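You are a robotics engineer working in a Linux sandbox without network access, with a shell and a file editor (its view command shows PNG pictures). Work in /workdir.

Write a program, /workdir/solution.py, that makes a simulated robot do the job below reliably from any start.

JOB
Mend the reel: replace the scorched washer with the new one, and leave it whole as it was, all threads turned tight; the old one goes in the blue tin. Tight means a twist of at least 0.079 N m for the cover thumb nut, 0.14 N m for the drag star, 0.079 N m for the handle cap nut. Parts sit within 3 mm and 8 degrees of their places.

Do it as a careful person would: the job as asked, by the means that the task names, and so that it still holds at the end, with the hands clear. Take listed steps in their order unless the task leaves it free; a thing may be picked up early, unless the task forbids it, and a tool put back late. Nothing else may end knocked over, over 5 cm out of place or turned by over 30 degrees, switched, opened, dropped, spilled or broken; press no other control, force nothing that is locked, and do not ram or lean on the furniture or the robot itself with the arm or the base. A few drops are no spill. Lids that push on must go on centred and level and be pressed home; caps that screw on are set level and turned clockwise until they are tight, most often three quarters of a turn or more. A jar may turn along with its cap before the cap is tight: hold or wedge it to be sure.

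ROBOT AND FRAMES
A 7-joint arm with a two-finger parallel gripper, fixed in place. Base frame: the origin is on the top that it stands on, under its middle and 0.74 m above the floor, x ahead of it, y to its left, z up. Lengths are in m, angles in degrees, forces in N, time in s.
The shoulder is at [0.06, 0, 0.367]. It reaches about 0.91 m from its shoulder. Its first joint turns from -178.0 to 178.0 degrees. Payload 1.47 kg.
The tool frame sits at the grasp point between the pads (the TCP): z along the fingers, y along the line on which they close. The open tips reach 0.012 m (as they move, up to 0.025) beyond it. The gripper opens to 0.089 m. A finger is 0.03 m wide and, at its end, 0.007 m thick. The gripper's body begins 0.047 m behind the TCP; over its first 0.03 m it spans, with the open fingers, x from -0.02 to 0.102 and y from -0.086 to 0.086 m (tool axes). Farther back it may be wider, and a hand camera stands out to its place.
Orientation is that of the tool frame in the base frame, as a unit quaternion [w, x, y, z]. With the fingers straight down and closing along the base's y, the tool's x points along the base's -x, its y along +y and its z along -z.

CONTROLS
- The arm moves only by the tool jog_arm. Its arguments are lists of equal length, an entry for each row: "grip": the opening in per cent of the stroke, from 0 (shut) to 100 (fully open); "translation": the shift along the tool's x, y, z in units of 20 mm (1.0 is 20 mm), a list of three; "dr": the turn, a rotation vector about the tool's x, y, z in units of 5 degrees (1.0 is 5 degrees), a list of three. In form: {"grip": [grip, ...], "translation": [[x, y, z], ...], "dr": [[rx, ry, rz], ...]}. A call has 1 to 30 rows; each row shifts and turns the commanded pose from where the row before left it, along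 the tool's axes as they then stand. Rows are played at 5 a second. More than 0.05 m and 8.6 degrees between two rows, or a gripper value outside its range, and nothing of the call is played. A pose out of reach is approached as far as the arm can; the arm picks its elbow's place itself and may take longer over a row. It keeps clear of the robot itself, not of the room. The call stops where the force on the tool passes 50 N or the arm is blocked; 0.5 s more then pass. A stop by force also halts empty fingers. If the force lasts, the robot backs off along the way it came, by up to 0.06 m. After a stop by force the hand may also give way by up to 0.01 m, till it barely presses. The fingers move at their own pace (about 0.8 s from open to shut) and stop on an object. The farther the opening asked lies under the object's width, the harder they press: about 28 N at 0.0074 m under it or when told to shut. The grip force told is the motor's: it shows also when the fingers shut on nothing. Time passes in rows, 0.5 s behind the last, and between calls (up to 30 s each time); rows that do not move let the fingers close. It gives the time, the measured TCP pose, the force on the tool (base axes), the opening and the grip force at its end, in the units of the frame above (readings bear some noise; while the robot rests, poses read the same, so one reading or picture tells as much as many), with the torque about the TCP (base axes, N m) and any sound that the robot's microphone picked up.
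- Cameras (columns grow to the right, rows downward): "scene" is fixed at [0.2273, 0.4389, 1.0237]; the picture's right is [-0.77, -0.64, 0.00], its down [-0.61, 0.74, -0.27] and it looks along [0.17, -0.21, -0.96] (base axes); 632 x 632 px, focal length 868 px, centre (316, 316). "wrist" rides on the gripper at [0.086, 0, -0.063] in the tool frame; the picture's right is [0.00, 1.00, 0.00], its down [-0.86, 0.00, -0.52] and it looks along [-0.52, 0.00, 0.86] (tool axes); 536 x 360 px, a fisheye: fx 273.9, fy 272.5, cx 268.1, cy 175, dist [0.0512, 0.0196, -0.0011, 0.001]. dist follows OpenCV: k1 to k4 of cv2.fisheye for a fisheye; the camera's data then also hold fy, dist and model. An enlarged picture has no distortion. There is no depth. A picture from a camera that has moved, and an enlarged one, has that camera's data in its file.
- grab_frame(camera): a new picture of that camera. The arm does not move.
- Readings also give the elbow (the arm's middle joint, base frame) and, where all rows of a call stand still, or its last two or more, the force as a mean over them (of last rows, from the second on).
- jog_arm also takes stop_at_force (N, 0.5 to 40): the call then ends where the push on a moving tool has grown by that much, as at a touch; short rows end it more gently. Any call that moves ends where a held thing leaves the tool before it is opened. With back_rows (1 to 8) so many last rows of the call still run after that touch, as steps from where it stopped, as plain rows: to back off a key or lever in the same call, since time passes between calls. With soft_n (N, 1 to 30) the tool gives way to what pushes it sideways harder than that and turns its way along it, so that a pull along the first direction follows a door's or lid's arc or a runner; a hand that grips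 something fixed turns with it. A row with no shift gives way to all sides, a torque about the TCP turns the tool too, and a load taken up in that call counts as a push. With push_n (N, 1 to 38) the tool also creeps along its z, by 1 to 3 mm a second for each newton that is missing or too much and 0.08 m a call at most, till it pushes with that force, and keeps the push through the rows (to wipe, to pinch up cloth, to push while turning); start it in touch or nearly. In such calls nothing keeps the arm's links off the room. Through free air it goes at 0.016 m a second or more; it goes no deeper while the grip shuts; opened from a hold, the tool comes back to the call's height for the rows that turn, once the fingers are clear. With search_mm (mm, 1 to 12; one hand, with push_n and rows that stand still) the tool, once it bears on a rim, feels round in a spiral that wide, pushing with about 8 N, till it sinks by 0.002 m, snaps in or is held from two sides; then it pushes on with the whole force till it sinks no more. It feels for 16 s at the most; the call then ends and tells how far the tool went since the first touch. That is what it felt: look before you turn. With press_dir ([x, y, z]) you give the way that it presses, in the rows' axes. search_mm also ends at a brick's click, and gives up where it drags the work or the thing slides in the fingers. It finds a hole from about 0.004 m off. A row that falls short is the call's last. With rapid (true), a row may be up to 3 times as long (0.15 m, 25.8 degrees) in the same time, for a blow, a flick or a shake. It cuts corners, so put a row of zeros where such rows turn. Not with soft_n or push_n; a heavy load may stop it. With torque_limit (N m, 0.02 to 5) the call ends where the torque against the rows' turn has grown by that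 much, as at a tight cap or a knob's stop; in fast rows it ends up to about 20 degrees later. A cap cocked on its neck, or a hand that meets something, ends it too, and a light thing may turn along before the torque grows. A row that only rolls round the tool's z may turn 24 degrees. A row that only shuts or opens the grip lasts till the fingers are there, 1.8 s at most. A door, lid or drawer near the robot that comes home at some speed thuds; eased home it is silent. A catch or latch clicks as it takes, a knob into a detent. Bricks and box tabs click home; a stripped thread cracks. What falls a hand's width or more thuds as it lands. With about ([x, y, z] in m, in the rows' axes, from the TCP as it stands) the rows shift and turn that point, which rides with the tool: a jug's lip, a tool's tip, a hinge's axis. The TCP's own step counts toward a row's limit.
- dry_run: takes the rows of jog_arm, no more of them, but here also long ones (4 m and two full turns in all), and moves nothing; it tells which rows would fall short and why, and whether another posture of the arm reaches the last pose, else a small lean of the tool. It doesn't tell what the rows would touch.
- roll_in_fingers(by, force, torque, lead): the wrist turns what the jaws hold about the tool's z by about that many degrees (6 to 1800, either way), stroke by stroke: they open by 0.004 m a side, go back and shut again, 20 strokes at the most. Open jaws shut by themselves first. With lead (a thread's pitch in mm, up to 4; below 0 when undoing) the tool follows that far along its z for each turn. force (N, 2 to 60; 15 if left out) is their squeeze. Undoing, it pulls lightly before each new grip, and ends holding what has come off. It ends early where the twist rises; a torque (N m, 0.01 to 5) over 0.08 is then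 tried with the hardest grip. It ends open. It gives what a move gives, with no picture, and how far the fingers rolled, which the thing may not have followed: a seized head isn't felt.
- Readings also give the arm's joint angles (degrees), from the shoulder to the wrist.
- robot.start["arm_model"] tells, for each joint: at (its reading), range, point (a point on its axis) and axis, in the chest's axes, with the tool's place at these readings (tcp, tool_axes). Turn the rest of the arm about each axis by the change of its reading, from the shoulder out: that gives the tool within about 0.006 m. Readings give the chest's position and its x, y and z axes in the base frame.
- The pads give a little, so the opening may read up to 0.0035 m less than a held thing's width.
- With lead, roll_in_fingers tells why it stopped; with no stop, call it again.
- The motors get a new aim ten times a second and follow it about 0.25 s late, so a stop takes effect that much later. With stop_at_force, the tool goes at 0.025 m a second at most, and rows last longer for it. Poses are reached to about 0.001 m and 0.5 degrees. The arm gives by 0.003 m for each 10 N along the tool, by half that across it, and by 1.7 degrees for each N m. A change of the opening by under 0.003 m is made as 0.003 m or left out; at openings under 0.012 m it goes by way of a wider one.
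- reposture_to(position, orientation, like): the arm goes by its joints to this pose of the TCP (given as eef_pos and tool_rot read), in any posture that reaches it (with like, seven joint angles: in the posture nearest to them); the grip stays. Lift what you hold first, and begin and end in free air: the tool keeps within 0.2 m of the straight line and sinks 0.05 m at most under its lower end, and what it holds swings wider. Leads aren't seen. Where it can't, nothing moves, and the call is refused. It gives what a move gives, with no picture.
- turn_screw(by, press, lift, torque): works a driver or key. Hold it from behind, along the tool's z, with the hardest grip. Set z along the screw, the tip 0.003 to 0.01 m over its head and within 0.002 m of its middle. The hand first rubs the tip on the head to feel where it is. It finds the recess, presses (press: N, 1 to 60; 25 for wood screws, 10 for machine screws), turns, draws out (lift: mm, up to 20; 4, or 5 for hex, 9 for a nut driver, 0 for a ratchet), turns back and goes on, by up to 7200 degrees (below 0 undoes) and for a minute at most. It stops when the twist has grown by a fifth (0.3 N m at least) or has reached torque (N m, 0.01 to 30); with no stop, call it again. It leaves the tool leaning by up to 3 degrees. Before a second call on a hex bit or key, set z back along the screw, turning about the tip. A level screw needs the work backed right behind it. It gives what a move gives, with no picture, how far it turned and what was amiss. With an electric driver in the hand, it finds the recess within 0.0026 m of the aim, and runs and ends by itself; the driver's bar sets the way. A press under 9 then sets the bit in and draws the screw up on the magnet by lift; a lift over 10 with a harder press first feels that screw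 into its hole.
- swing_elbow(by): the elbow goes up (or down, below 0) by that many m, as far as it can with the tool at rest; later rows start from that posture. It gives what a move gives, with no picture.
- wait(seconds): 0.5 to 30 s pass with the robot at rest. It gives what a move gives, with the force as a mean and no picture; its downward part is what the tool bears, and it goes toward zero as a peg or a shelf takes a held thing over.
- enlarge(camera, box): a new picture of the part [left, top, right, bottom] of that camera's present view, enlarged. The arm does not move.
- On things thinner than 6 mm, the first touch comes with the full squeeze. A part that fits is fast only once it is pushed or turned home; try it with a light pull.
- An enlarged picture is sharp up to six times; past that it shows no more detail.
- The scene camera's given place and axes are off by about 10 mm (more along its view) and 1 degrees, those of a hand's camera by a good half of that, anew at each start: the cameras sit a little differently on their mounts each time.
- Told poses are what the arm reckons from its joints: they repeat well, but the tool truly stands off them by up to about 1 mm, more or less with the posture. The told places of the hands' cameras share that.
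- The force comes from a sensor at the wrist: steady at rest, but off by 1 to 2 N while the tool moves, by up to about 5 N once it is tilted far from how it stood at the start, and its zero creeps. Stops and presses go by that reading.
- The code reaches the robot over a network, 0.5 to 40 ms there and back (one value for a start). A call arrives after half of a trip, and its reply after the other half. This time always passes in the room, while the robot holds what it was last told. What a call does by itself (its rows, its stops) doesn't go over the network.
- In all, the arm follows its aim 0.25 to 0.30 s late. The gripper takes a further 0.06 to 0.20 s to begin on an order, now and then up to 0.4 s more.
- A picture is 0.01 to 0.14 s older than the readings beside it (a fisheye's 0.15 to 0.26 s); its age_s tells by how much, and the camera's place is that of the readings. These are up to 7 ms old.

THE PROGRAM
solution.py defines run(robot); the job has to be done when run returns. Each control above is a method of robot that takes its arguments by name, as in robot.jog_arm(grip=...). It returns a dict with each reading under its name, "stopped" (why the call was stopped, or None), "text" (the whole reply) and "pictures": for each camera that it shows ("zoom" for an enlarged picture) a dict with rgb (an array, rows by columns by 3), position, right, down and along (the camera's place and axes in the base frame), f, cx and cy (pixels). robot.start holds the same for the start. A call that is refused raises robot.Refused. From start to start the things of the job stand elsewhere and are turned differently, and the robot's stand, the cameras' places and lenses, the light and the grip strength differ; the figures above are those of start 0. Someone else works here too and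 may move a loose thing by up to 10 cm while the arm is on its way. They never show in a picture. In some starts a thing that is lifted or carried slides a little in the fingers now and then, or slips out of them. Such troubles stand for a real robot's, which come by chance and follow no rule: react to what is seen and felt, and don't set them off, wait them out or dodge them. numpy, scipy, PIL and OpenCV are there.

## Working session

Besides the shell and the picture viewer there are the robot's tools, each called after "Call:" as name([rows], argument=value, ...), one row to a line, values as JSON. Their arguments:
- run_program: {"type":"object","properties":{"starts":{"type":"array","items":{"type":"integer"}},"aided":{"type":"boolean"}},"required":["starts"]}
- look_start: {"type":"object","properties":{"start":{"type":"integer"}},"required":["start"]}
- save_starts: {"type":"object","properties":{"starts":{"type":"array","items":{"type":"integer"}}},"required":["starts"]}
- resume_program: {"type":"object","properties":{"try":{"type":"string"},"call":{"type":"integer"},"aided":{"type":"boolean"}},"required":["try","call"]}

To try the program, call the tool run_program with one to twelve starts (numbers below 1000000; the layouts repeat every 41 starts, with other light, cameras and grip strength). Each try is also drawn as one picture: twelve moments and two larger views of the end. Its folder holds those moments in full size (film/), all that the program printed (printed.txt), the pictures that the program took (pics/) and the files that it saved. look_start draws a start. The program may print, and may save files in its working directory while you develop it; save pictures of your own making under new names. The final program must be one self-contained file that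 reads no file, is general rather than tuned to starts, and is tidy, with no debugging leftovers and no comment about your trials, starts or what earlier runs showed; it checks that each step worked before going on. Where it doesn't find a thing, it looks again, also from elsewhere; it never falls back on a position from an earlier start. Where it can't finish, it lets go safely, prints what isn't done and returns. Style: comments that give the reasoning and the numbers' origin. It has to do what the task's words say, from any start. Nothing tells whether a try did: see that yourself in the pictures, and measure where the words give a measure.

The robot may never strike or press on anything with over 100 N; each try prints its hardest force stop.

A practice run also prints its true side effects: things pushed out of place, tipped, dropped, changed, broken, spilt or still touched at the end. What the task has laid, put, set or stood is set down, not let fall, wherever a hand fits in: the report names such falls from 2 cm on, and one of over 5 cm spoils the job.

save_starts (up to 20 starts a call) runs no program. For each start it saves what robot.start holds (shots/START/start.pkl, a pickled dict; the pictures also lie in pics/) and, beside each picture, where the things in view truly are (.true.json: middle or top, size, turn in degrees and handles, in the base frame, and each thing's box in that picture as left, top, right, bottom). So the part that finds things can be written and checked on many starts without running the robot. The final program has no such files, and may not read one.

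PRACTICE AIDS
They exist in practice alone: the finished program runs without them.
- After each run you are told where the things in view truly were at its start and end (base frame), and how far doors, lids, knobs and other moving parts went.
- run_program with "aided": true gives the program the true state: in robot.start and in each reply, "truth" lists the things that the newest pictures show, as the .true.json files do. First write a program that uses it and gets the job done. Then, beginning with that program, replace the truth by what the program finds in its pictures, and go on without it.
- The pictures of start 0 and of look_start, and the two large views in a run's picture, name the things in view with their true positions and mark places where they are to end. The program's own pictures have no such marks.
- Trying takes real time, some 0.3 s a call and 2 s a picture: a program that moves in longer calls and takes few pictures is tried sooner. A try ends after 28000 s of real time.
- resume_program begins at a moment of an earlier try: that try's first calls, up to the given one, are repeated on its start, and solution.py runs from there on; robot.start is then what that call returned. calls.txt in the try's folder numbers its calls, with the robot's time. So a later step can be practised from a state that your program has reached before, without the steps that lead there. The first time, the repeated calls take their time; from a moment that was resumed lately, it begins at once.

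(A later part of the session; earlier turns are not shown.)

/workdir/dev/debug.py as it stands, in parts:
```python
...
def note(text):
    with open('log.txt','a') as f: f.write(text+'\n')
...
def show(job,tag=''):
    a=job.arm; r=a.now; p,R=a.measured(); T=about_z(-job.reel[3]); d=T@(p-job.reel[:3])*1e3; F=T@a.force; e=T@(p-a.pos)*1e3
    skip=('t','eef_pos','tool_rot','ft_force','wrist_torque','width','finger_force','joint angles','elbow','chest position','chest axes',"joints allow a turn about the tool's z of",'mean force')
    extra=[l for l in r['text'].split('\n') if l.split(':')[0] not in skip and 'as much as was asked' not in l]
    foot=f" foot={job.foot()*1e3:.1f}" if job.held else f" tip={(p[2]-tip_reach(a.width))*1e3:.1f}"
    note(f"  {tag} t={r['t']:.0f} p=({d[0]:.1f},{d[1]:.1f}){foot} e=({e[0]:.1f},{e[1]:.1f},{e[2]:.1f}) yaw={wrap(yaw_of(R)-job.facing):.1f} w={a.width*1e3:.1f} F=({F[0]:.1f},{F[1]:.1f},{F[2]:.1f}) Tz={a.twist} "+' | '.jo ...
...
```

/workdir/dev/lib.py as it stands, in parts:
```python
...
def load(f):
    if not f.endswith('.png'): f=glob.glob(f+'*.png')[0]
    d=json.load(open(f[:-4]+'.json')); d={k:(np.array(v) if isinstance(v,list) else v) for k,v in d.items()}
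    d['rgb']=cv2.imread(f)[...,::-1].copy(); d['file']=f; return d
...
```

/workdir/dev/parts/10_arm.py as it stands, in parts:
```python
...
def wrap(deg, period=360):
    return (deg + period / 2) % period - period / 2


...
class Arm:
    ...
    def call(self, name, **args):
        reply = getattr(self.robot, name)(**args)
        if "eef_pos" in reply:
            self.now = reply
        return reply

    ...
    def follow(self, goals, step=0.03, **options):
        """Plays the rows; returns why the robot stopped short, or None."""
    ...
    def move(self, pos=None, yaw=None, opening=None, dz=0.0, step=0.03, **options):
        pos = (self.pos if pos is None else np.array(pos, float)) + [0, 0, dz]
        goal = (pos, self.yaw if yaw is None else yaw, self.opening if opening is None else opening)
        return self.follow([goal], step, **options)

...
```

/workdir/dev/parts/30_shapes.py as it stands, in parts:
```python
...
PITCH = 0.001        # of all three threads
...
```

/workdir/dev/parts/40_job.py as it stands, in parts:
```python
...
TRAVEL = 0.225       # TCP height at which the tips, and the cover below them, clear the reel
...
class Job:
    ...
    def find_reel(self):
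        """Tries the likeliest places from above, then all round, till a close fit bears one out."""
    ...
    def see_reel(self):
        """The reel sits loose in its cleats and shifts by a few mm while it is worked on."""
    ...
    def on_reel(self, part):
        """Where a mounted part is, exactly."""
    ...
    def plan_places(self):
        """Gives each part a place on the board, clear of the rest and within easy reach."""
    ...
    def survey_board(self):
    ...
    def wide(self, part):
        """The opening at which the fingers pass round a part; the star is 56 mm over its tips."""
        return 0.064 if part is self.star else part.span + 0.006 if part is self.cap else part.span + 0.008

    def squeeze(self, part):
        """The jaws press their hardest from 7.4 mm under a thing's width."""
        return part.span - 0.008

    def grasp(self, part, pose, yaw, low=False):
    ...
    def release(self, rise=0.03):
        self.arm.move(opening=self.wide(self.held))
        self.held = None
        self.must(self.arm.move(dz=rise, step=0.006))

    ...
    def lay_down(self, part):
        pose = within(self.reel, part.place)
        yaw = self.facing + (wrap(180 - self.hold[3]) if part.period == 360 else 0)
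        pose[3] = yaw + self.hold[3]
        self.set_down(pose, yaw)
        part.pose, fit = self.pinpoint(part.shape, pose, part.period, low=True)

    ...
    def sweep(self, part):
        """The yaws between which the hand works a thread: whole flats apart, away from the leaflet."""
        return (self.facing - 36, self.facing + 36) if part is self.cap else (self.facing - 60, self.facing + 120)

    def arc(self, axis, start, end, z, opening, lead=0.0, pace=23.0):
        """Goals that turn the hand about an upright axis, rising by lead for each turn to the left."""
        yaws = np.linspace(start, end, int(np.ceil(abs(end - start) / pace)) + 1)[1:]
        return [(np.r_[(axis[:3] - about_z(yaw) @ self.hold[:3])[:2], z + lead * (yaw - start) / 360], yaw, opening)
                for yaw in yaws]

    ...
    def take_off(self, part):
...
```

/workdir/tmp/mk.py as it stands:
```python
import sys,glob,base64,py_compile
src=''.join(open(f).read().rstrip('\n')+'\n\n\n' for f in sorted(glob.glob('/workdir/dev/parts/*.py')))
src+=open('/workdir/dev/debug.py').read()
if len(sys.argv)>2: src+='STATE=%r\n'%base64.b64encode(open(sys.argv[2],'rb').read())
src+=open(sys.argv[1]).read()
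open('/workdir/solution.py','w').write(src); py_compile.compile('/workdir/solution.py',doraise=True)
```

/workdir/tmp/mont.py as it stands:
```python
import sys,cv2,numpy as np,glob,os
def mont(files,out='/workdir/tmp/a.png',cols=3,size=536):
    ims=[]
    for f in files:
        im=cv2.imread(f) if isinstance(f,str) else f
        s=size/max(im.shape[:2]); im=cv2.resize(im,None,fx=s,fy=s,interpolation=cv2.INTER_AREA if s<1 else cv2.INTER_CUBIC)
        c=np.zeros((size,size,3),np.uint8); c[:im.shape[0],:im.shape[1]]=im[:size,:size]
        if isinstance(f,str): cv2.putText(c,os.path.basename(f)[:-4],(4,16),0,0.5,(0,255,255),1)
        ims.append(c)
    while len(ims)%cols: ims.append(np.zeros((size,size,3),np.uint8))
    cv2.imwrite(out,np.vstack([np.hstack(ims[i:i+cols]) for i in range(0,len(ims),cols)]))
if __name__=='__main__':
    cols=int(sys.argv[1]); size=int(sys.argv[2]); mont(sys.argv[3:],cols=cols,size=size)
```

```bash
cd /workdir && cat runs/018_start16/log.txt; ls runs/020_start16 runs/020_start16/film; ls runs/020_start16/pics | tail; tail -30 runs/020_start16/calls.txt | cut -c1-200
```

```text
guess 0.58 [  0.572  -0.12    0.012 184.   ]
calib view 0.82 0.85 [ 0.927 -1.609 12.255 -3.819]
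calib view 0.78 0.81 [ 0.857 -0.893 12.654 -3.967]
calib view 0.85 0.83 [ 0.818  8.158 12.137 -3.856]
calib view 0.73 0.83 [15.611 -8.781 12.744 -3.673]
calib view 0.76 0.84 [25.637  0.216 12.993 -3.658]
mount [ 6.963  4.053 16.993] [ 0.085 -0.518  0.203] reel [   0.559   -0.125    0.    -180.095] error 0.28
tin 0.91 [  0.223  -0.188   0.018 176.   ]
washer 0.91 [ 0.17  -0.114  0.03   0.   ]
place cover 0.170 0.000
place drag star -0.115 0.000
place handle 0.030 -0.150
place cover thumb nut -0.030 -0.150
place cover thumb nut 0.125 -0.150
place sleeve -0.070 -0.150
place handle cap nut -0.115 -0.075
== handle cap nut
reel 0.84 0.90 [-0.172  0.276  0.    -0.015]
  pinpoint 0.71 0.74 [ 0.024 -0.232  0.     0.   ]
  grasp t=54 p=(30.3,-2.7) tip=146.9 e=(-0.0,-0.1,-0.2) yaw=-36.3 w=15.2 F=(0.7,0.2,-0.1) Tz=0.0 
  undo 1.0 t=72 p=(30.3,2.1) foot=144.9 e=(0.0,-0.0,-0.3) yaw=36.1 w=15.2 F=(-0.4,1.5,-0.3) Tz=0.0 
  undo 2.0 t=92 p=(30.0,1.8) foot=146.4 e=(-0.3,-0.3,0.2) yaw=36.0 w=15.2 F=(0.4,-0.8,0.7) Tz=0.01 
  undo 3.0 t=114 p=(30.2,1.5) foot=147.4 e=(-0.2,-0.6,0.2) yaw=36.0 w=15.2 F=(-1.4,-1.7,0.0) Tz=0.02 
  undo 4.0 t=137 p=(30.4,1.7) foot=148.2 e=(0.1,-0.4,0.0) yaw=35.9 w=15.2 F=(1.4,1.1,0.3) Tz=0.02 
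  undo 5.0 t=159 p=(30.5,2.1) foot=148.6 e=(0.2,0.0,-0.6) yaw=36.4 w=15.2 F=(-2.5,-1.3,-0.2) Tz=-0.01 
  pull [np.float64(2.2)]
  pull [np.float64(2.7)]
  undo 6.0 t=184 p=(30.7,2.6) foot=150.0 e=(0.3,0.5,-0.2) yaw=36.1 w=15.2 F=(-0.3,-0.3,0.2) Tz=0.0 
  pull [np.float64(0.1), np.float64(0.3), np.float64(0.3), np.float64(0.3), np.float64(0.2)] free
off after 6.0
  lifted None t=191 p=(30.7,2.2) foot=158.8 e=(0.3,0.1,-0.2) yaw=35.9 w=15.2 F=(-0.0,0.1,-0.2) Tz=0.0 
  in hand 0.61 0.87 [0.795 0.445 0.    0.   ] 0.93 [-0.281  0.6   -1.145  0.   ]
  set True 0.8 t=198 p=(-110.7,-75.0) foot=18.8 e=(0.3,-0.1,0.0) yaw=0.1 w=15.2 F=(-0.2,-0.2,0.1) Tz=0.0 
  pinpoint 0.79 0.95 [ 0.163 -0.102  0.     0.   ]
[saved 7 at call 108]
== handle
reel 0.81 0.88 [ 0.395 -0.664  0.    -0.215]
  pinpoint 0.83 0.88 [ 0.247  0.449  0.    -0.08 ]
  grasp t=216 p=(27.0,0.0) tip=139.3 e=(-0.3,-0.5,0.3) yaw=-0.2 w=15.2 F=(0.1,1.3,0.2) Tz=0.0 
  lifted None t=219 p=(27.7,0.9) foot=158.9 e=(0.4,0.4,-0.1) yaw=-0.1 w=15.2 F=(-0.0,0.1,-0.7) Tz=0.0 
  in hand 0.83 0.77 [0.218 0.432 0.    0.117] 0.75 [ 0.028  0.473 -0.268  0.07 ]
  set True -0.1 t=226 p=(29.5,-150.0) foot=17.9 e=(-0.2,0.0,0.0) yaw=-0.2 w=15.2 F=(0.2,0.3,0.4) Tz=-0.01 
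  pinpoint 0.96 0.95 [-0.034 -0.606  0.    -0.175]
[saved 6 at call 127]
== drag star
reel 0.89 0.94 [ 0.114 -0.057  0.    -0.092]
  pinpoint 0.89 0.68 [ 0.383  0.386  0.    -0.289]
  grasp t=245 p=(27.2,0.2) tip=126.8 e=(-0.2,-0.1,-0.2) yaw=-60.3 w=50.0 F=(-2.4,-1.1,0.0) Tz=0.02 
  undo 1.0 t=254 p=(26.5,2.0) foot=125.5 e=(-0.8,1.6,0.3) yaw=119.9 w=50.0 F=(-1.4,3.4,-0.2) Tz=-0.02 
  undo 2.0 t=267 p=(26.2,2.1) foot=126.0 e=(-1.1,1.7,-0.2) yaw=120.0 w=50.0 F=(-3.1,2.3,0.2) Tz=-0.03 
  undo 3.0 t=280 p=(26.7,2.2) foot=127.4 e=(-0.6,1.8,0.2) yaw=119.7 w=50.0 F=(-2.7,2.9,-0.3) Tz=-0.03 
  undo 4.0 t=292 p=(26.7,1.6) foot=128.2 e=(-0.6,1.2,0.0) yaw=119.7 w=50.0 F=(-2.5,2.6,0.3) Tz=-0.03 
  undo 5.0 t=305 p=(26.2,2.0) foot=129.7 e=(-1.1,1.6,0.5) yaw=119.6 w=50.0 F=(-2.0,3.2,0.0) Tz=-0.01 
  pull [np.float64(1.3), np.float64(3.1)]
  undo 6.0 t=321 p=(26.3,2.0) foot=130.7 e=(-1.0,1.6,0.5) yaw=119.9 w=50.0 F=(-1.8,3.1,-0.2) Tz=-0.01 
  pull [np.float64(0.0), np.float64(2.3)]
  pull [np.float64(0.8), np.float64(0.9), np.float64(0.9), np.float64(1.2), np.float64(0.9)] free
off after 6.5
  lifted None t=338 p=(27.3,0.4) foot=159.1 e=(-0.0,0.0,0.1) yaw=119.6 w=50.0 F=(-0.1,-0.2,-0.3) Tz=-0.01 
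  in hand 0.76 0.67 [ 2.171  0.254  0.    -0.489] 0.81 [ 3.363  0.184  1.118 -0.108]
  set True 0.0 t=348 p=(-115.6,0.6) foot=18.0 e=(-0.6,0.6,0.0) yaw=-0.0 w=50.0 F=(-0.3,0.1,0.5) Tz=-0.01 
  pinpoint 0.81 0.55 [-0.715  1.386  0.     0.034]
[saved 5 at call 182]
== sleeve
reel 0.86 0.89 [ 0.096 -0.033  0.     1.785]
  pinpoint 0.85 0.91 [-0.276 -0.269  0.     0.   ]
  grasp t=366 p=(26.7,0.0) tip=109.8 e=(-0.0,0.3,-1.2) yaw=0.0 w=13.6 F=(-0.5,0.4,-0.1) Tz=-0.01 
  lifted None t=370 p=(26.3,-0.1) foot=158.3 e=(-0.4,0.2,-0.7) yaw=0.0 w=13.6 F=(0.0,0.0,-0.3) Tz=-0.01 
  in hand 0.73 0.88 [-0.515  0.689  0.     0.   ] 0.89 [-0.235  0.662  0.236  0.   ]
  set True -0.2 t=377 p=(-70.7,-149.5) foot=17.8 e=(-0.7,0.4,0.0) yaw=0.0 w=13.6 F=(-0.2,0.1,0.3) Tz=0.0 
  pinpoint 0.91 0.95 [-0.418 -0.124  0.     0.   ]
[saved 4 at call 201]
== cover thumb nut
reel 0.87 0.89 [-0.002 -0.096  0.    -0.026]
  pinpoint 0.66 0.68 [ 0.077 -0.102  0.     0.   ]
  grasp t=395 p=(-22.5,36.3) tip=108.6 e=(-0.6,0.4,0.1) yaw=-60.3 w=15.9 F=(-0.4,0.3,0.2) Tz=-0.01 
  undo 1.0 t=403 p=(-22.2,36.1) foot=107.1 e=(-0.6,0.7,0.2) yaw=120.2 w=15.6 F=(0.0,1.2,-0.1) Tz=0.02 
  undo 2.0 t=414 p=(-22.5,36.3) foot=107.9 e=(-0.9,0.9,0.0) yaw=120.5 w=15.6 F=(-2.2,2.2,-0.1) Tz=-0.01 
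  undo 3.0 t=425 p=(-22.0,36.2) foot=109.6 e=(-0.4,0.8,0.7) yaw=120.1 w=15.6 F=(-1.9,2.2,-0.2) Tz=-0.01 
  undo 4.0 t=438 p=(-21.7,35.8) foot=110.4 e=(-0.1,0.4,0.5) yaw=120.1 w=15.2 F=(-4.4,1.8,-0.1) Tz=-0.01 
  undo 5.0 t=450 p=(-21.9,36.0) foot=110.8 e=(-0.3,0.6,-0.1) yaw=120.2 w=15.2 F=(-3.3,2.0,0.1) Tz=-0.01 
  pull [np.float64(1.5), np.float64(2.0), np.float64(4.3)]
  undo 6.0 t=465 p=(-22.0,35.7) foot=112.2 e=(-0.4,0.3,0.3) yaw=120.2 w=15.2 F=(-1.9,1.9,0.3) Tz=-0.01 
  pull [np.float64(0.6), np.float64(0.3), np.float64(0.0), np.float64(0.2), np.float64(0.5)] free
off after 6.0
  lifted None t=472 p=(-21.2,35.0) foot=121.0 e=(0.4,-0.4,-0.1) yaw=120.0 w=15.2 F=(-0.1,0.1,-0.3) Tz=-0.01 
  in hand 0.59 0.88 [2.269 0.029 0.    0.   ] 0.90 [ 0.936  0.168 -1.322  0.   ]
  set True 1.3 t=481 p=(124.8,-150.8) foot=19.3 e=(0.4,-0.8,0.0) yaw=0.0 w=15.2 F=(0.1,-0.0,0.7) Tz=0.0 
  pinpoint 0.78 0.95 [-0.998 -0.499  0.     0.   ]
[saved 3 at call 252]
== cover thumb nut
reel 0.82 0.87 [ 0.318 -0.392  0.    -0.04 ]
  pinpoint 0.80 0.71 [-0.289  0.37   0.     0.   ]
  grasp t=502 p=(-22.5,-35.0) tip=109.7 e=(-0.1,0.6,1.2) yaw=-60.0 w=15.9 F=(-0.3,-0.4,0.0) Tz=0.0 
  undo 1.0 t=510 p=(-22.0,-36.2) foot=106.5 e=(-0.1,0.0,0.7) yaw=120.0 w=15.9 F=(0.3,-1.4,-0.3) Tz=-0.02 
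  undo 2.0 t=522 p=(-22.0,-36.0) foot=107.7 e=(-0.0,0.3,0.9) yaw=120.1 w=15.6 F=(-0.6,1.0,2.3) Tz=0.0 
  undo 3.0 t=534 p=(-21.4,-36.3) foot=108.0 e=(0.6,-0.1,0.2) yaw=119.9 w=15.6 F=(0.7,-0.7,-0.2) Tz=-0.02 
  undo 4.0 t=546 p=(-21.6,-35.9) foot=109.1 e=(0.4,0.3,0.3) yaw=120.0 w=15.6 F=(0.7,-0.0,-0.1) Tz=0.01 
  undo 5.0 t=558 p=(-21.4,-36.3) foot=109.7 e=(0.5,-0.1,-0.1) yaw=120.1 w=15.6 F=(1.0,-2.3,0.6) Tz=-0.01 
  pull [np.float64(3.0)]
  undo 6.0 t=572 p=(-22.0,-35.7) foot=111.6 e=(-0.0,0.5,0.8) yaw=119.9 w=15.2 F=(-0.0,-0.6,-0.1) Tz=0.0 
  pull [np.float64(0.2), np.float64(0.5), np.float64(0.3), np.float64(0.5), np.float64(0.5)] free
off after 6.0
  lifted None t=578 p=(-21.7,-36.0) foot=122.0 e=(0.3,0.2,0.9) yaw=119.7 w=15.2 F=(-0.5,-0.1,-0.3) Tz=-0.01 
  in hand 0.64 0.74 [ 1.947 -0.042  0.     0.   ] 0.87 [ 0.582  0.104 -1.427  0.   ]
  set True 0.6 t=587 p=(-30.4,-149.8) foot=18.6 e=(0.3,0.2,0.0) yaw=-0.0 w=15.2 F=(0.1,-0.1,0.3) Tz=0.0 
  pinpoint 0.75 0.89 [ 0.125 -0.016  0.     0.   ]
[saved 2 at call 301]
== cover
reel 0.80 0.82 [-0.25   0.428  0.     0.606]
  pinpoint 0.86 0.85 [0.099 0.057 0.    0.015]
  grasp t=605 p=(0.1,0.8) tip=109.6 e=(0.0,0.8,0.6) yaw=-0.1 w=22.0 F=(-0.4,0.1,-0.1) Tz=0.01 
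  lifted None t=612 p=(0.2,-0.4) foot=159.0 e=(0.1,-0.4,0.0) yaw=-0.1 w=22.0 F=(-0.2,0.0,-1.0) Tz=0.0 
  in hand 0.81 0.74 [  0.506   0.43    0.    359.875] 0.73 [0.535 0.448 0.166 0.188]
  set True -0.1 t=618 p=(170.1,-0.2) foot=17.9 e=(0.1,-0.1,0.0) yaw=-0.2 w=22.0 F=(-0.4,0.0,0.0) Tz=-0.01 
  pinpoint 0.93 0.66 [-0.076 -0.494  0.    -0.092]
[saved 1 at call 320]
reel 0.70 0.82 [ 0.056  0.004  0.    -0.008]
  pinpoint 0.93 0.90 [-0.219 -0.092  0.     0.   ]
  grasp t=651 p=(26.9,-0.3) tip=95.5 e=(0.1,-0.2,0.5) yaw=0.0 w=36.0 F=(-0.3,0.1,0.0) Tz=0.0 
  lifted None t=656 p=(27.2,0.1) foot=158.6 e=(0.5,0.2,-0.4) yaw=0.0 w=36.0 F=(-0.4,0.1,-0.9) Tz=0.0 
  in hand 0.68 0.53 [3.825 0.711 0.    0.   ] 0.51 [ 3.679  0.482 -0.026  0.   ]
tin 0.95 0.95 [  0.216  -0.196   0.018 175.814]
  set True 0.2 t=666 p=(216.2,-196.3) foot=22.2 e=(-0.1,-0.3,0.0) yaw=-0.1 w=36.0 F=(-0.1,0.3,0.3) Tz=-0.01 
[saved 0 at call 351]
runs/020_start16:
calls.txt
film
film.png
log.txt
pics
printed.txt
solution.py
state_a1.pkl
state_a2.pkl
state_a3.pkl
state_a4.pkl
state_a5.pkl
state_a6.pkl
state_a7.pkl

runs/020_start16/film:
00_0s.png
01_45s.png
02_95s.png
03_143s.png
04_206s.png
05_290s.png
06_442s.png
07_612s.png
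08_755s.png
09_883s.png
10_1089s.png
11_1255s.png
694_zoom.json
694_zoom.png
698_zoom.json
698_zoom.png
705_zoom.json
705_zoom.png
708_zoom.json
708_zoom.png
711_zoom.json
711_zoom.png
627 1216.5 s jog_arm
628 1217.5 s wait
629 1217.6 s enlarge
630 1219.2 s jog_arm
631 1221.5 s jog_arm
632 1222.7 s jog_arm
633 1223.7 s wait
634 1223.7 s enlarge
635 1225.5 s jog_arm
636 1228.8 s jog_arm
637 1229.8 s wait
638 1229.8 s enlarge
639 1234.9 s jog_arm
640 1236.4 s jog_arm
641 1237.1 s jog_arm
642 1239.1 s jog_arm
643 1240.0 s jog_arm
644 1241.0 s wait
645 1241.1 s enlarge
646 1243.7 s jog_arm
647 1244.7 s wait
648 1244.7 s enlarge
649 1247.5 s jog_arm
650 1248.5 s wait
651 1248.5 s enlarge
652 1249.9 s jog_arm
653 1251.7 s jog_arm
654 1252.6 s jog_arm
655 1253.8 s jog_arm
656 1254.5 s jog_arm
```

```bash
cd /workdir && python3 tmp/mont.py 3 500 runs/020_start16/pics/711_zoom.png runs/020_start16/film/11_1255s.png runs/020_start16/film/10_1089s.png; cat runs/020_start16/printed.txt; ls runs
```

```text
FAILED Trouble('the fingers did not close on the handle cap nut')
002_start1
005_start39
006_start39
007_start39
008_start13
009_start13
010_start13
011_start0
011_start13
011_start15
011_start16
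011_start24
011_start29
011_start37
011_start8
012_start13
012_start15
012_start16
012_start8
013_start13
014_start13
015_start13
016_start13
017_start13
017_start15
017_start16
017_start37
018_start13
018_start16
018_start37
019_start37
020_start16
```

View /workdir/tmp/a.png

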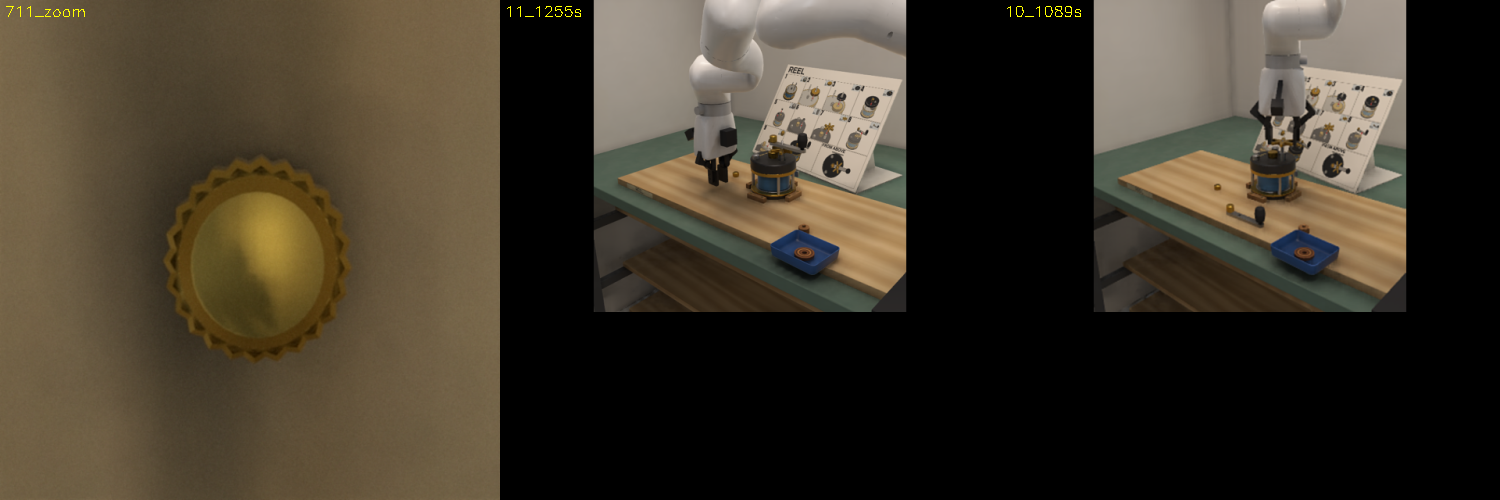

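View /workdir/runs/020_start16/film.png

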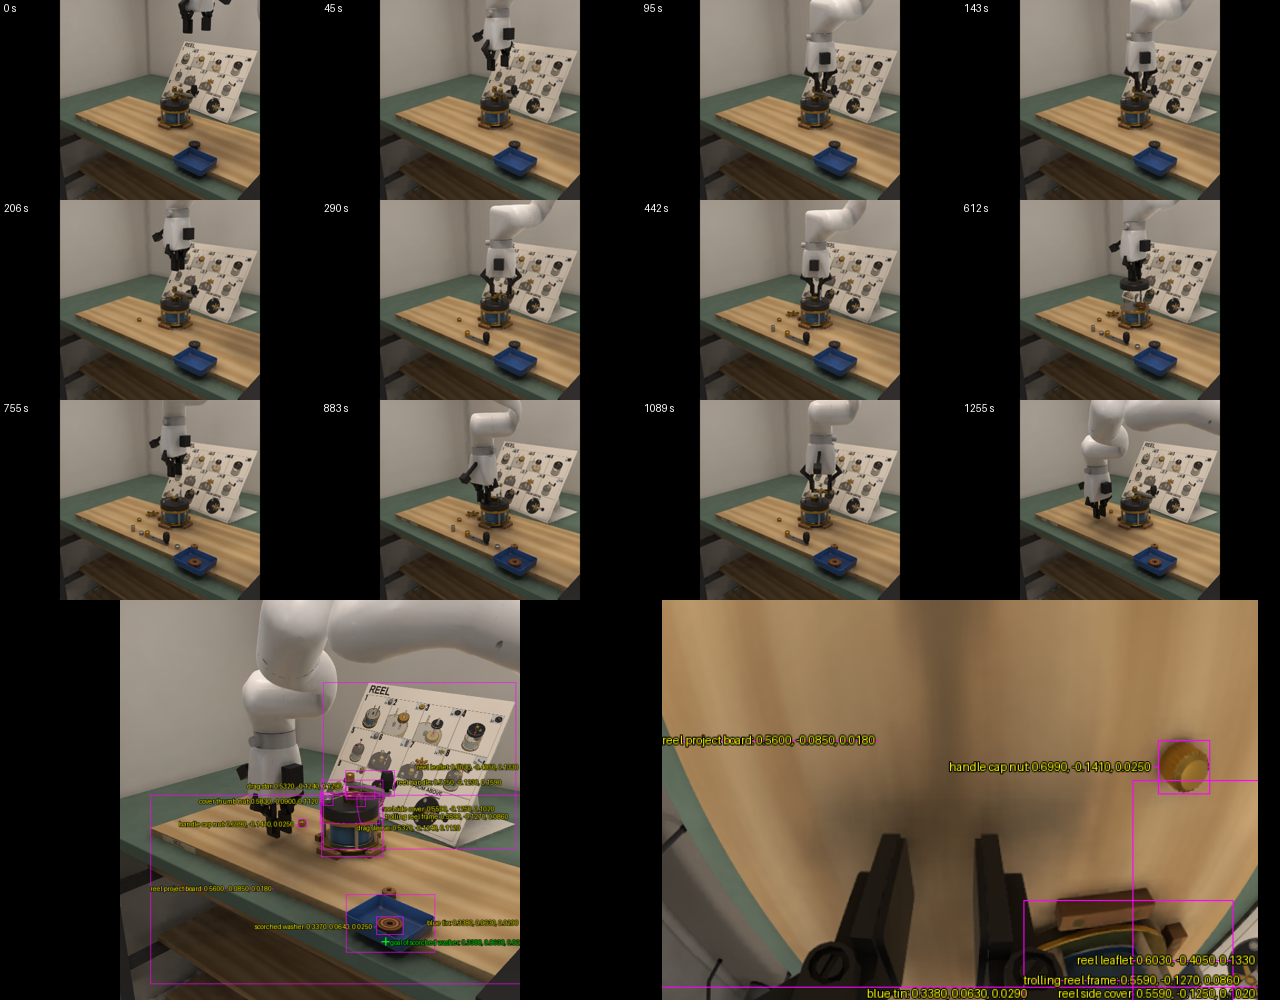

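```bash
cd /workdir && cat > dev/r4.py <<'EOF'
def twist_test(job,part,span,n):
    arm=job.arm
    pose=job.on_reel(part)
    end,start=job.sweep(part)
    if part.period: start+=wrap(pose[3]-start,part.period)
    job.grasp(part,pose,start-10)
    shut=job.squeeze(part)
    note('rest '+str([arm.call('wait',seconds=0.5)['wrist_torque'][2] for _ in range(6)]))
    note('rest2 '+str([arm.call('wait',seconds=2)['wrist_torque'][2] for _ in range(4)]))
    note(arm.now['text'])
    for sign,count in ((1,5),(-1,n)):
        log=[]
        for i in range(count):
            arm.follow(job.arc(pose,arm.yaw,arm.yaw+2*sign,arm.pos[2],shut))
            a=arm.twist; txt=arm.now['text']
            b=arm.call('wait',seconds=0.5)['wrist_torque'][2]
            log.append((a,b))
            if 'crack' in txt+arm.now['text']: log.append('CRACK'); break
        note(f"{sign} {log}")
        show(job,'end')
    job.release(0.005); arm.move(np.r_[arm.pos[:2],TRAVEL],step=0.008)
@guarded
def run(robot):
    job=Job(robot); job.find_reel(); job.survey_board(); job.plan_places()
    twist_test(job,job.cap,0,30)
    for part in (job.cap,job.handle):
        job.take_off(part); job.lay_down(part)
    twist_test(job,job.star,0,45)
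    job.see_reel()
EOF
python3 tmp/mk.py dev/r4.py; python3 - <<'EOF'
import json,numpy as np
out=[]
for s in range(43):
    T={}
    for f in ('scene','wrist'):
        try: d=json.load(open(f'/workdir/shots/{s}/pics/000_{f}.true.json'))
        except Exception: continue
        for t in d['things']: T.setdefault(t['name'],t)
    c=T.get('reel side cover'); t=T.get('blue tin')
    r=lambda k: round(float(np.hypot(T[k]['centre'][0]-0.06,T[k]['centre'][1])),3) if k in T else None
    out.append(f"{s}:{r('reel side cover')},{r('new washer')},{r('blue tin')}")
print(' '.join(out)); print(list(T))
EOF
```

```text
0:0.523,0.349,0.22 1:0.497,0.302,None 2:0.531,0.347,None 3:0.506,0.332,0.204 4:0.506,0.332,0.204 5:0.524,0.349,0.22 6:0.523,0.349,0.22 7:0.544,0.352,0.224 8:0.519,0.357,0.233 9:0.544,0.352,None 10:0.544,0.352,0.224 11:0.544,0.352,0.224 12:0.519,0.357,None 13:0.544,0.352,0.224 14:0.544,0.352,0.224 15:0.564,0.393,0.265 16:0.515,0.33,0.284 17:0.564,0.393,None 18:0.544,0.352,0.224 19:0.544,0.352,0.224 20:0.544,0.352,0.224 21:0.544,0.352,None 22:0.544,0.352,0.224 23:0.544,0.352,0.224 24:0.523,0.349,0.22 25:0.524,0.349,None 26:0.523,0.349,None 27:0.544,0.352,None 28:0.519,0.357,0.233 29:0.544,0.352,0.224 30:0.544,0.352,0.224 31:0.544,0.352,0.224 32:0.544,0.352,0.224 33:0.523,0.349,0.22 34:0.456,0.283,None 35:0.544,0.352,0.224 36:0.506,0.332,0.204 37:0.451,0.294,0.175 38:0.544,0.352,0.224 39:0.544,0.352,0.224 40:0.544,0.352,0.224 41:0.523,0.349,0.22 42:0.497,0.302,None
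['new washer', 'reel side cover', 'reel handle', 'cover thumb nut', 'drag star', 'handle cap nut', 'tin', 'trolling reel frame', 'reel project board']
```

Call:
run_program(starts=[0])

```text
start 0: the program ran to its end; ended at 345 s after 236 calls; force stops 0; side effects: none; picture: runs/021_start0/film.png
truly, at the start (base frame, m): new washer middle [0.283, 0.269, 0.033], turned -135.0 degrees; reel side cover middle [0.484, 0.307, 0.103], turned -135.0 degrees; drag sleeve middle [0.465, 0.288, 0.112], turned -135.0 degrees; reel handle middle [0.453, 0.276, 0.159], turned -135.0 degrees; cover thumb nut middle [0.475, 0.348, 0.112], turned -135.0 degrees; cover thumb nut middle [0.525, 0.298, 0.112], turned -135.0 degrees; drag star middle [0.465, 0.288, 0.129], turned -135.0 degrees; handle cap nut middle [0.465, 0.288, 0.151], turned -135.0 degrees; tin top [0.191, 0.177, 0.022], turned -135.0 degrees; blue tin middle [0.191, 0.177, 0.029], turned -135.0 degrees
truly, at the end (base frame, m): new washer middle [0.283, 0.269, 0.033], turned -135.0 degrees; reel side cover middle [0.484, 0.307, 0.103], turned -137.0 degrees; drag sleeve middle [0.464, 0.289, 0.112], turned -137.0 degrees; reel handle middle [0.346, 0.386, 0.039], turned -137.0 degrees; cover thumb nut middle [0.475, 0.349, 0.112], turned -137.0 degrees; cover thumb nut middle [0.524, 0.296, 0.112], turned -137.0 degrees; drag star middle [0.464, 0.289, 0.129], turned -137.0 degrees; handle cap nut middle [0.235, 0.256, 0.025], turned -136.0 degrees; tin top [0.191, 0.177, 0.022], turned -135.0 degrees; trolling reel frame middle [0.485, 0.306, 0.086], turned -137.0 degrees; reel project board middle [0.456, 0.336, 0.018], turned -135.0 degrees; reel leaflet middle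 [0.641, 0.067, 0.133], turned -146.0 degrees; blue tin middle [0.191, 0.177, 0.029], turned -135.0 degrees
FAILED Trouble('the fingers did not close on the drag star')
```

```bash
cd /workdir && cat runs/021_start0/log.txt | cut -c1-700
```

```text
guess 0.67 [  0.484   0.304   0.    224.   ]
calib view 0.82 0.93 [-1.644 -0.278  5.042  1.039]
calib view 0.75 0.87 [-1.803 -0.115  4.797  1.047]
calib view 0.83 0.90 [-0.094 -1.309  4.698  1.01 ]
calib view 0.69 0.80 [-4.703 -1.869  4.887  1.267]
calib view 0.71 0.83 [-3.867 -4.736  4.483  1.163]
mount [-2.709 -3.491  3.956] [-0.173  0.01   0.133] reel [   0.484    0.307    0.    -135.055] error 0.35
tin 0.93 [ 0.301 -0.115  0.018  0.   ]
washer 0.91 [ 0.17  -0.115  0.03   0.   ]
place cover 0.170 0.000
place drag star 0.265 0.000
place handle 0.030 -0.150
place cover thumb nut -0.030 -0.150
place cover thumb nut -0.070 -0.150
place sleeve 0.215 -0.085
place handle cap nut 0.215 -0.135
reel 0.84 0.87 [ 0.199  0.22   0.    -0.044]
  pinpoint 0.72 0.78 [-0.141 -0.132  0.     0.   ]
  grasp t=52 p=(29.8,2.0) tip=147.4 e=(-0.6,0.4,0.4) yaw=26.0 w=15.6 F=(-0.6,1.7,0.4) Tz=0.0 
rest [0.0, 0.0, -0.02, -0.01, -0.01, 0.02]
rest2 [0.0, 0.0, 0.01, 0.0]
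t: 68.4
eef_pos: [0.4636, 0.2849, 0.1729]
tool_rot: [-0.001, 0.815, 0.58, 0.0]
ft_force: [0.9, -0.7, 0.5]
mean force: [0.93, -0.84, 0.67]
wrist_torque: [0.02, 0.03, 0.0]
width: 0.0156
finger_force: 21.3
joint angles: [14.3, 18.6, 21.5, 122.2, -10.2, 40.9, -28.4]
elbow: [0.191, 0.053, 0.6289]
chest position: [-0.0001, -0.0001, 0.367]
chest axes: [[1.0, 0.0, 0.0], [0.0, 1.0, 0.0], [0.0, 0.0, 1.0]]
1 [(-0.03, -0.01), (0.0, 0.01), (-0.01, 0.0), (-0.01, 0.01), (-0.06, 0.0)]
  end t=77 p=(29.7,2.2) foot=143.8 e=(-0.1,0.2,0.2) yaw=36.1 w=15.6 F=(-0.1,0.4,-0.1) Tz=0.0 
-1 [(0.03, 0.02), (0.03, 0.02), (0.03, 0.02), (0.03, 0.02), (0.04, 0.01), (0.04, 0.02), (0.06, 0.04), (0.05, 0.02), (0.09, 0.04), (0.07, 0.04), (0.07, 0.04), (0.09, 0.03), (0.12, 0.05), (0.12, 0.04), (0.13, 0.06), (0.09, 0.04), (0.11, 0.05), (0.11, 0.05), (0.07, 0.04), (0.08, 0.04), (0.08, 0.04), (0.06, 0.04), (0.03, 0.01), (0.04, 0.01), (0.02, -0.02), (-0.01, -0.03), (0.05, 0.02), (0.08, 0.02), (0.09, 0.04), (0.12, 0.06)]
  end t=131 p=(30.3,-1.7) foot=143.7 e=(0.1,-0.0,0.1) yaw=-23.7 w=15.2 F=(0.1,-0.3,0.5) Tz=0.06 
reel 0.82 0.87 [ 0.386 -0.595  0.    -0.823]
  pinpoint 0.68 0.87 [0.089 0.078 0.    0.   ]
  grasp t=146 p=(30.6,-2.0) tip=147.2 e=(0.3,0.2,0.2) yaw=-36.1 w=16.0 F=(-0.1,-0.9,0.0) Tz=0.01 
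  undo 1.0 t=164 p=(30.4,3.0) foot=144.8 e=(-0.0,0.6,-0.0) yaw=36.3 w=15.2 F=(-0.1,2.8,-0.1) Tz=-0.02 
  undo 2.0 t=185 p=(30.3,3.0) foot=145.8 e=(-0.1,0.6,-0.0) yaw=36.3 w=15.2 F=(0.0,1.5,0.1) Tz=0.0 
  undo 3.0 t=206 p=(30.0,2.6) foot=147.0 e=(-0.4,0.1,0.2) yaw=35.9 w=15.2 F=(-1.3,1.8,-0.2) Tz=0.01 
  undo 4.0 t=227 p=(30.0,2.9) foot=147.8 e=(-0.5,0.4,0.0) yaw=35.8 w=15.2 F=(-1.0,1.4,-0.1) Tz=-0.01 
  undo 5.0 t=248 p=(30.3,2.7) foot=148.5 e=(-0.1,0.2,-0.3) yaw=36.3 w=15.2 F=(-1.5,1.6,-0.2) Tz=-0.03 
  pull [2.1]
  pull [1.4, 3.2]
  undo 6.0 t=274 p=(30.5,3.2) foot=149.5 e=(0.1,0.7,-0.3) yaw=36.0 w=15.2 F=(0.3,1.8,-0.1) Tz=0.01 
  pull [1.8, 3.6]
  pull [0.2, -0.1, -0.1, 0.0, 0.1] free
off after 6.2
  lifted None t=288 p=(30.5,2.6) foot=158.8 e=(0.1,0.1,-0.2) yaw=36.3 w=15.2 F=(0.5,-0.3,-0.3) Tz=0.0 
  in hand 0.59 0.90 [1.453 0.614 0.    0.   ] 0.88 [ 0.173  0.537 -1.25   0.   ]
  set True 0.4 t=295 p=(219.2,-134.8) foot=18.4 e=(0.1,0.2,0.0) yaw=-0.0 w=15.2 F=(0.1,0.1,0.1) Tz=0.01 
  pinpoint 0.81 0.92 [-0.814 -0.225  0.     0.   ]
reel 0.79 0.88 [ 0.158 -0.032  0.    -1.018]
  pinpoint 0.87 0.87 [-0.128  0.113  0.    -0.036]
  grasp t=314 p=(26.8,0.2) tip=138.8 e=(-0.0,0.1,-0.2) yaw=-0.1 w=14.8 F=(0.5,1.0,0.3) Tz=0.0 
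  lifted None t=316 p=(27.1,-0.1) foot=159.0 e=(0.3,-0.2,0.0) yaw=-0.1 w=14.8 F=(0.3,-0.1,-0.7) Tz=0.01 
  in hand 0.82 0.71 [-0.02   0.23   0.     0.113] 0.72 [ -0.607   0.311  -0.667 359.787]
  set True -0.1 t=323 p=(30.0,-150.3) foot=17.9 e=(0.0,-0.3,0.0) yaw=-0.1 w=14.8 F=(0.3,-0.4,0.1) Tz=0.01 
  pinpoint 0.94 0.91 [ 0.261 -1.353  0.    -0.036]
reel 0.87 0.89 [-0.129 -0.177  0.    -0.056]
  pinpoint 0.90 0.63 [0.441 0.033 0.    0.136]
  grasp t=344 p=(26.9,-0.3) tip=128.5 e=(-0.5,-0.3,1.0) yaw=110.4 w=53.2 F=(-1.4,-0.8,0.7) Tz=0.08 
Traceback (most recent call last):
  File "solution.py", line 970, in run
    try: f(robot)
         ~^^^^^^^
  File "solution.py", line 1033, in run
    twist_test(job,job.star,0,45)
    ~~~~~~~~~~^^^^^^^^^^^^^^^^^^^
  File "solution.py", line 1011, in twist_test
    job.grasp(part,pose,start-10)
    ~~~~~~~~~^^^^^^^^^^^^^^^^^^^^
  File "solution.py", line 745, in grasp
    raise Trouble(f"the fingers did not close on the {part.name}")
<run_path>.Trouble: the fingers did not close on the drag star
```

```bash
cd /workdir && cat > dev/r4.py <<'EOF'
def true_turn(job,name):
    r=job.arm.call('grab_frame',camera='wrist'); T={t['name']:t for t in (r['truth']['things'] if isinstance(r['truth'],dict) else r['truth'])}
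    ref=T.get('reel side cover') or T.get('trolling reel frame')
    if name not in T or not ref: note(str(list(T))); return None,None
    return T[name],ref
def twist_test(job,part,undo,limits):
    arm=job.arm
    pose=job.on_reel(part); period=part.period or 36
    lo,hi=job.sweep(part)
    t,ref=true_turn(job,part.name); note(str(t))
    def grip(near):
        t,ref=true_turn(job,part.name)
        yaw=near+wrap(t['yaw']-near,period) if t else near
        if job.held is None: job.grasp(part,pose,yaw)
        else:
            back=job.arc(pose,arm.yaw,yaw+0.01,arm.pos[2],job.wide(part))
            arm.follow([(arm.pos,arm.yaw,job.wide(part))]+back+[(*back[-1][:2],job.squeeze(part))])
    shut=job.squeeze(part)
    def go(by,limit,pace):
        y0=arm.yaw; w0=arm.width
        st=arm.follow(job.arc(pose,arm.yaw,arm.yaw+by,arm.pos[2],shut,PITCH,pace),torque_limit=limit)
        txt=arm.now['text']; tz=arm.twist
        t,ref=true_turn(job,part.name)
        note(f"by {by} lim {limit} pace {pace}: {'STOP' if st else 'free'} hand {arm.yaw-y0:.1f} w {w0*1e3:.1f}->{arm.width*1e3:.1f} Tz {tz} ff {arm.now['finger_force']} nut {wrap(t['yaw']-ref['yaw']) if t else None} reel {ref['yaw'] if t else None} {'CRACK' if 'crack' in txt else ''}")
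        return st,'crack' in txt
    mid=job.facing+(0 if part is job.cap else 30)
    for limit in undo:
        grip(mid-18)
        if not go(36,limit,3)[0]: break
    for limit in limits:
        grip(mid+18)
        if go(-40,limit,3)[1]: break
    job.release(0.005); arm.move(np.r_[arm.pos[:2],TRAVEL],step=0.008)
@guarded
def run(robot):
    job=Job(robot); job.find_reel(); job.survey_board(); job.plan_places()
    twist_test(job,job.cap,(0.04,0.06,0.08,0.1,0.12,0.14,0.2),(0.04,0.04,0.06,0.08,0.1,0.12,0.14,0.16,0.2,0.25,0.3,0.4))
    for part in (job.cap,job.handle):
        job.take_off(part); job.lay_down(part)
    twist_test(job,job.star,(0.08,0.12,0.16,0.2,0.25,0.3),(0.06,0.06,0.1,0.14,0.18,0.22,0.26,0.3,0.35,0.4,0.5,0.6,0.8))
    job.see_reel()
EOF
python3 tmp/mk.py dev/r4.py
```

```text
(no output)
```

Call:
run_program(starts=[0,16], aided=true)

```text
start 0: the program ran to its end; ended at 61 s after 39 calls; force stops 0; side effects: rl cap is still touched; picture: runs/022_start0/film.png
truly, at the start (base frame, m): new washer middle [0.283, 0.269, 0.033], turned -135.0 degrees; reel side cover middle [0.484, 0.307, 0.103], turned -135.0 degrees; drag sleeve middle [0.465, 0.288, 0.112], turned -135.0 degrees; reel handle middle [0.453, 0.276, 0.159], turned -135.0 degrees; cover thumb nut middle [0.475, 0.348, 0.112], turned -135.0 degrees; cover thumb nut middle [0.525, 0.298, 0.112], turned -135.0 degrees; drag star middle [0.465, 0.288, 0.129], turned -135.0 degrees; handle cap nut middle [0.465, 0.288, 0.151], turned -135.0 degrees; tin top [0.191, 0.177, 0.022], turned -135.0 degrees; blue tin middle [0.191, 0.177, 0.029], turned -135.0 degrees
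truly, at the end (base frame, m): new washer middle [0.283, 0.269, 0.033], turned -135.0 degrees; reel side cover middle [0.484, 0.308, 0.103], turned -135.0 degrees; reel handle middle [0.453, 0.277, 0.159], turned -135.0 degrees; cover thumb nut middle [0.475, 0.349, 0.112], turned -135.0 degrees; cover thumb nut middle [0.525, 0.298, 0.112], turned -135.0 degrees; drag star middle [0.465, 0.289, 0.129], turned -135.0 degrees; handle cap nut middle [0.465, 0.289, 0.151], turned -98.0 degrees; tin top [0.191, 0.177, 0.022], turned -135.0 degrees; trolling reel frame middle [0.486, 0.306, 0.086], turned -135.0 degrees; reel project board middle [0.456, 0.336, 0.018], turned -135.0 degrees; reel leaflet middle [0.641, 0.067, 0.133], turned -146.0 degrees; blue tin middle [0.191, 0.177, 0.029], turned -135.0 degrees
FAILED IndexError('list index out of range')

start 16: the program ran to its end; ended at 436 s after 230 calls; force stops 0; side effects: rl star is still touched; picture: runs/022_start16/film.png
truly, at the start (base frame, m): new washer middle [0.39, -0.01, 0.033], turned 180.0 degrees; reel side cover middle [0.56, -0.125, 0.103], turned 180.0 degrees; drag sleeve middle [0.533, -0.125, 0.112], turned -180.0 degrees; reel handle middle [0.516, -0.125, 0.159], turned 180.0 degrees; cover thumb nut middle [0.582, -0.089, 0.112], turned 180.0 degrees; cover thumb nut middle [0.582, -0.161, 0.112], turned 180.0 degrees; drag star middle [0.533, -0.125, 0.129], turned 180.0 degrees; handle cap nut middle [0.533, -0.125, 0.151], turned 180.0 degrees; tin top [0.337, 0.064, 0.022], turned -2.0 degrees; trolling reel frame middle [0.56, -0.127, 0.086], turned 180.0 degrees; reel project board middle [0.56, -0.085, 0.018], turned 180.0 degrees; blue tin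 middle [0.337, 0.064, 0.029], turned -2.0 degrees; reel leaflet middle [0.603, -0.405, 0.133], turned 168.0 degrees
truly, at the end (base frame, m): new washer middle [0.39, -0.01, 0.033], turned 180.0 degrees; reel side cover middle [0.56, -0.124, 0.103], turned -180.0 degrees; drag sleeve middle [0.533, -0.124, 0.112], turned -180.0 degrees; reel handle middle [0.515, 0.027, 0.039], turned 179.0 degrees; cover thumb nut middle [0.581, -0.088, 0.113], turned -180.0 degrees; cover thumb nut middle [0.582, -0.16, 0.113], turned -180.0 degrees; drag star middle [0.533, -0.124, 0.13], turned -138.0 degrees; handle cap nut middle [0.676, -0.001, 0.025], turned 180.0 degrees; tin top [0.337, 0.064, 0.022], turned -2.0 degrees; trolling reel frame middle [0.56, -0.126, 0.086], turned -180.0 degrees; reel project board middle [0.56, -0.085, 0.018], turned 180.0 degrees; reel leaflet middle [0.603, -0.405, 0.133], turned 168.0 degrees; blue tin middle [0.337, 0.064, 0.029], turned -2.0 degrees
FAILED IndexError('list index out of range')
```

```bash
cd /workdir && for s in 0 16; do grep -v -E "calib|place|pinpoint|undo|pull|^reel|File|\^" runs/022_start$s/log.txt | cut -c1-400; done
```

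```text
guess 0.67 [  0.484   0.304   0.    224.   ]
mount [-2.806 -3.582  3.91 ] [-0.217  0.026  0.114] reel [   0.484    0.307    0.    -135.03 ] error 0.32
tin 0.93 [ 0.3   -0.116  0.018  0.   ]
washer 0.91 [ 0.17  -0.115  0.03   0.   ]
{'name': 'handle cap nut', 'centre': [0.465, 0.288, 0.151], 'size': [0.016, 0.015, 0.013], 'yaw': -135.0, 'tilt': 0, 'foot_top_z': [0.144, 0.157]}
  grasp t=55 p=(30.0,-1.9) tip=146.9 e=(-0.0,0.2,-0.2) yaw=-35.9 w=15.2 F=(1.4,0.7,0.0) Tz=0.0 
by 36 lim 0.04 pace 3: STOP hand 1.3 w 15.2->15.2 Tz 0.01 ff 20.9 nut 1.0 reel -135.0 
by 36 lim 0.06 pace 3: free hand 36.0 w 15.2->15.2 Tz -0.02 ff 20.2 nut 37.0 reel -135.0 
Traceback (most recent call last):
IndexError: list index out of range

guess 0.58 [  0.57   -0.12    0.012 184.   ]
mount [ 6.849  4.116 16.983] [ 0.107 -0.458  0.122] reel [   0.559   -0.125    0.    -179.998] error 0.27
tin 0.90 [  0.222  -0.188   0.018 176.   ]
washer 0.87 [ 0.17  -0.115  0.03   0.   ]
{'name': 'handle cap nut', 'centre': [0.533, -0.125, 0.151], 'size': [0.016, 0.015, 0.013], 'yaw': 180.0, 'tilt': 0, 'foot_top_z': [0.144, 0.157]}
  grasp t=54 p=(29.6,-2.7) tip=146.7 e=(-0.0,0.1,-0.4) yaw=-36.1 w=15.2 F=(1.7,1.1,0.4) Tz=-0.01 
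by 36 lim 0.04 pace 3: STOP hand 0.5 w 15.2->15.2 Tz 0.03 ff 20.1 nut 0.0 reel 180.0 
by 36 lim 0.06 pace 3: free hand 36.0 w 15.2->15.2 Tz -0.02 ff 20.4 nut 36.0 reel 180.0 
by -40 lim 0.04 pace 3: STOP hand -21.1 w 15.2->15.2 Tz -0.02 ff 20.3 nut 15.0 reel 180.0 
by -40 lim 0.04 pace 3: STOP hand -8.9 w 15.2->15.2 Tz -0.02 ff 19.7 nut 6.0 reel 180.0 
by -40 lim 0.06 pace 3: STOP hand -4.9 w 15.2->15.2 Tz -0.03 ff 19.8 nut 1.0 reel 180.0 
by -40 lim 0.08 pace 3: STOP hand -9.6 w 15.2->15.2 Tz -0.08 ff 18.5 nut -8.0 reel 180.0 
by -40 lim 0.1 pace 3: STOP hand -5.7 w 15.2->15.2 Tz -0.06 ff 20.1 nut -13.0 reel 180.0 
by -40 lim 0.12 pace 3: STOP hand -1.3 w 15.2->15.2 Tz -0.06 ff 22.0 nut -14.0 reel 180.0 
by -40 lim 0.14 pace 3: STOP hand -2.8 w 15.2->15.2 Tz -0.08 ff 20.0 nut -16.0 reel 180.0 
by -40 lim 0.16 pace 3: STOP hand -6.0 w 15.2->15.6 Tz 0.0 ff 17.0 nut -18.0 reel 180.0 
by -40 lim 0.2 pace 3: free hand -40.0 w 15.2->15.2 Tz 0.07 ff 20.3 nut -21.0 reel 179.0 
by -40 lim 0.25 pace 3: free hand -40.0 w 15.2->15.2 Tz 0.1 ff 20.4 nut -22.0 reel 179.0 
by -40 lim 0.3 pace 3: free hand -40.0 w 15.2->15.2 Tz 0.07 ff 20.1 nut -23.0 reel 179.0 
by -40 lim 0.4 pace 3: free hand -40.0 w 15.2->15.2 Tz 0.14 ff 19.8 nut -24.0 reel 179.0 
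  grasp t=130 p=(30.0,-2.3) tip=147.3 e=(0.1,0.1,0.3) yaw=-35.9 w=15.9 F=(1.0,0.5,0.2) Tz=0.02 
off after 6.2
  lifted None t=368 p=(29.7,1.7) foot=159.9 e=(-0.3,-0.6,0.9) yaw=36.2 w=15.2 F=(-0.3,-0.0,-0.1) Tz=0.0 
  in hand 0.60 0.82 [1.213 0.362 0.    0.   ] 0.89 [-0.134  0.54  -1.432  0.   ]
  set True 0.8 t=376 p=(-110.7,-125.2) foot=18.8 e=(0.3,-0.2,-0.0) yaw=-0.1 w=15.2 F=(-0.3,0.1,0.3) Tz=0.0 
  grasp t=393 p=(26.8,0.1) tip=139.0 e=(-0.1,0.4,0.0) yaw=-0.7 w=14.9 F=(0.1,1.9,-0.1) Tz=0.01 
  lifted None t=395 p=(26.9,-0.7) foot=159.1 e=(0.1,-0.4,0.1) yaw=-0.7 w=14.9 F=(-0.2,-0.0,-0.8) Tz=0.0 
  in hand 0.82 0.82 [0.092 0.229 0.    0.182] 0.75 [-0.166  0.271 -0.381  0.168]
  set True -0.1 t=402 p=(30.3,-150.0) foot=17.9 e=(0.3,0.0,-0.0) yaw=-0.0 w=14.9 F=(-0.0,0.1,0.1) Tz=0.0 
{'name': 'drag star', 'centre': [0.533, -0.124, 0.129], 'size': [0.056, 0.05, 0.01], 'yaw': 179.0, 'tilt': 0, 'foot_top_z': [0.124, 0.134]}
  grasp t=420 p=(26.7,0.5) tip=127.3 e=(-0.5,0.2,0.4) yaw=-0.1 w=50.0 F=(-1.9,2.2,0.0) Tz=0.0 
by 36 lim 0.08 pace 3: STOP hand 1.2 w 50.0->50.0 Tz 0.17 ff 27.3 nut 1.0 reel 179.0 
by 36 lim 0.12 pace 3: STOP hand 0.8 w 50.0->50.0 Tz 0.14 ff 27.5 nut 2.0 reel 179.0 
by 36 lim 0.16 pace 3: STOP hand 2.0 w 50.0->50.0 Tz 0.12 ff 27.3 nut 4.0 reel -180.0 
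by 36 lim 0.2 pace 3: STOP hand 1.8 w 50.0->50.0 Tz 0.09 ff 27.1 nut 8.0 reel 178.0 
by 36 lim 0.25 pace 3: free hand 36.0 w 50.0->50.0 Tz -0.03 ff 27.7 nut 42.0 reel -180.0 
Traceback (most recent call last):
IndexError: list index out of range
```

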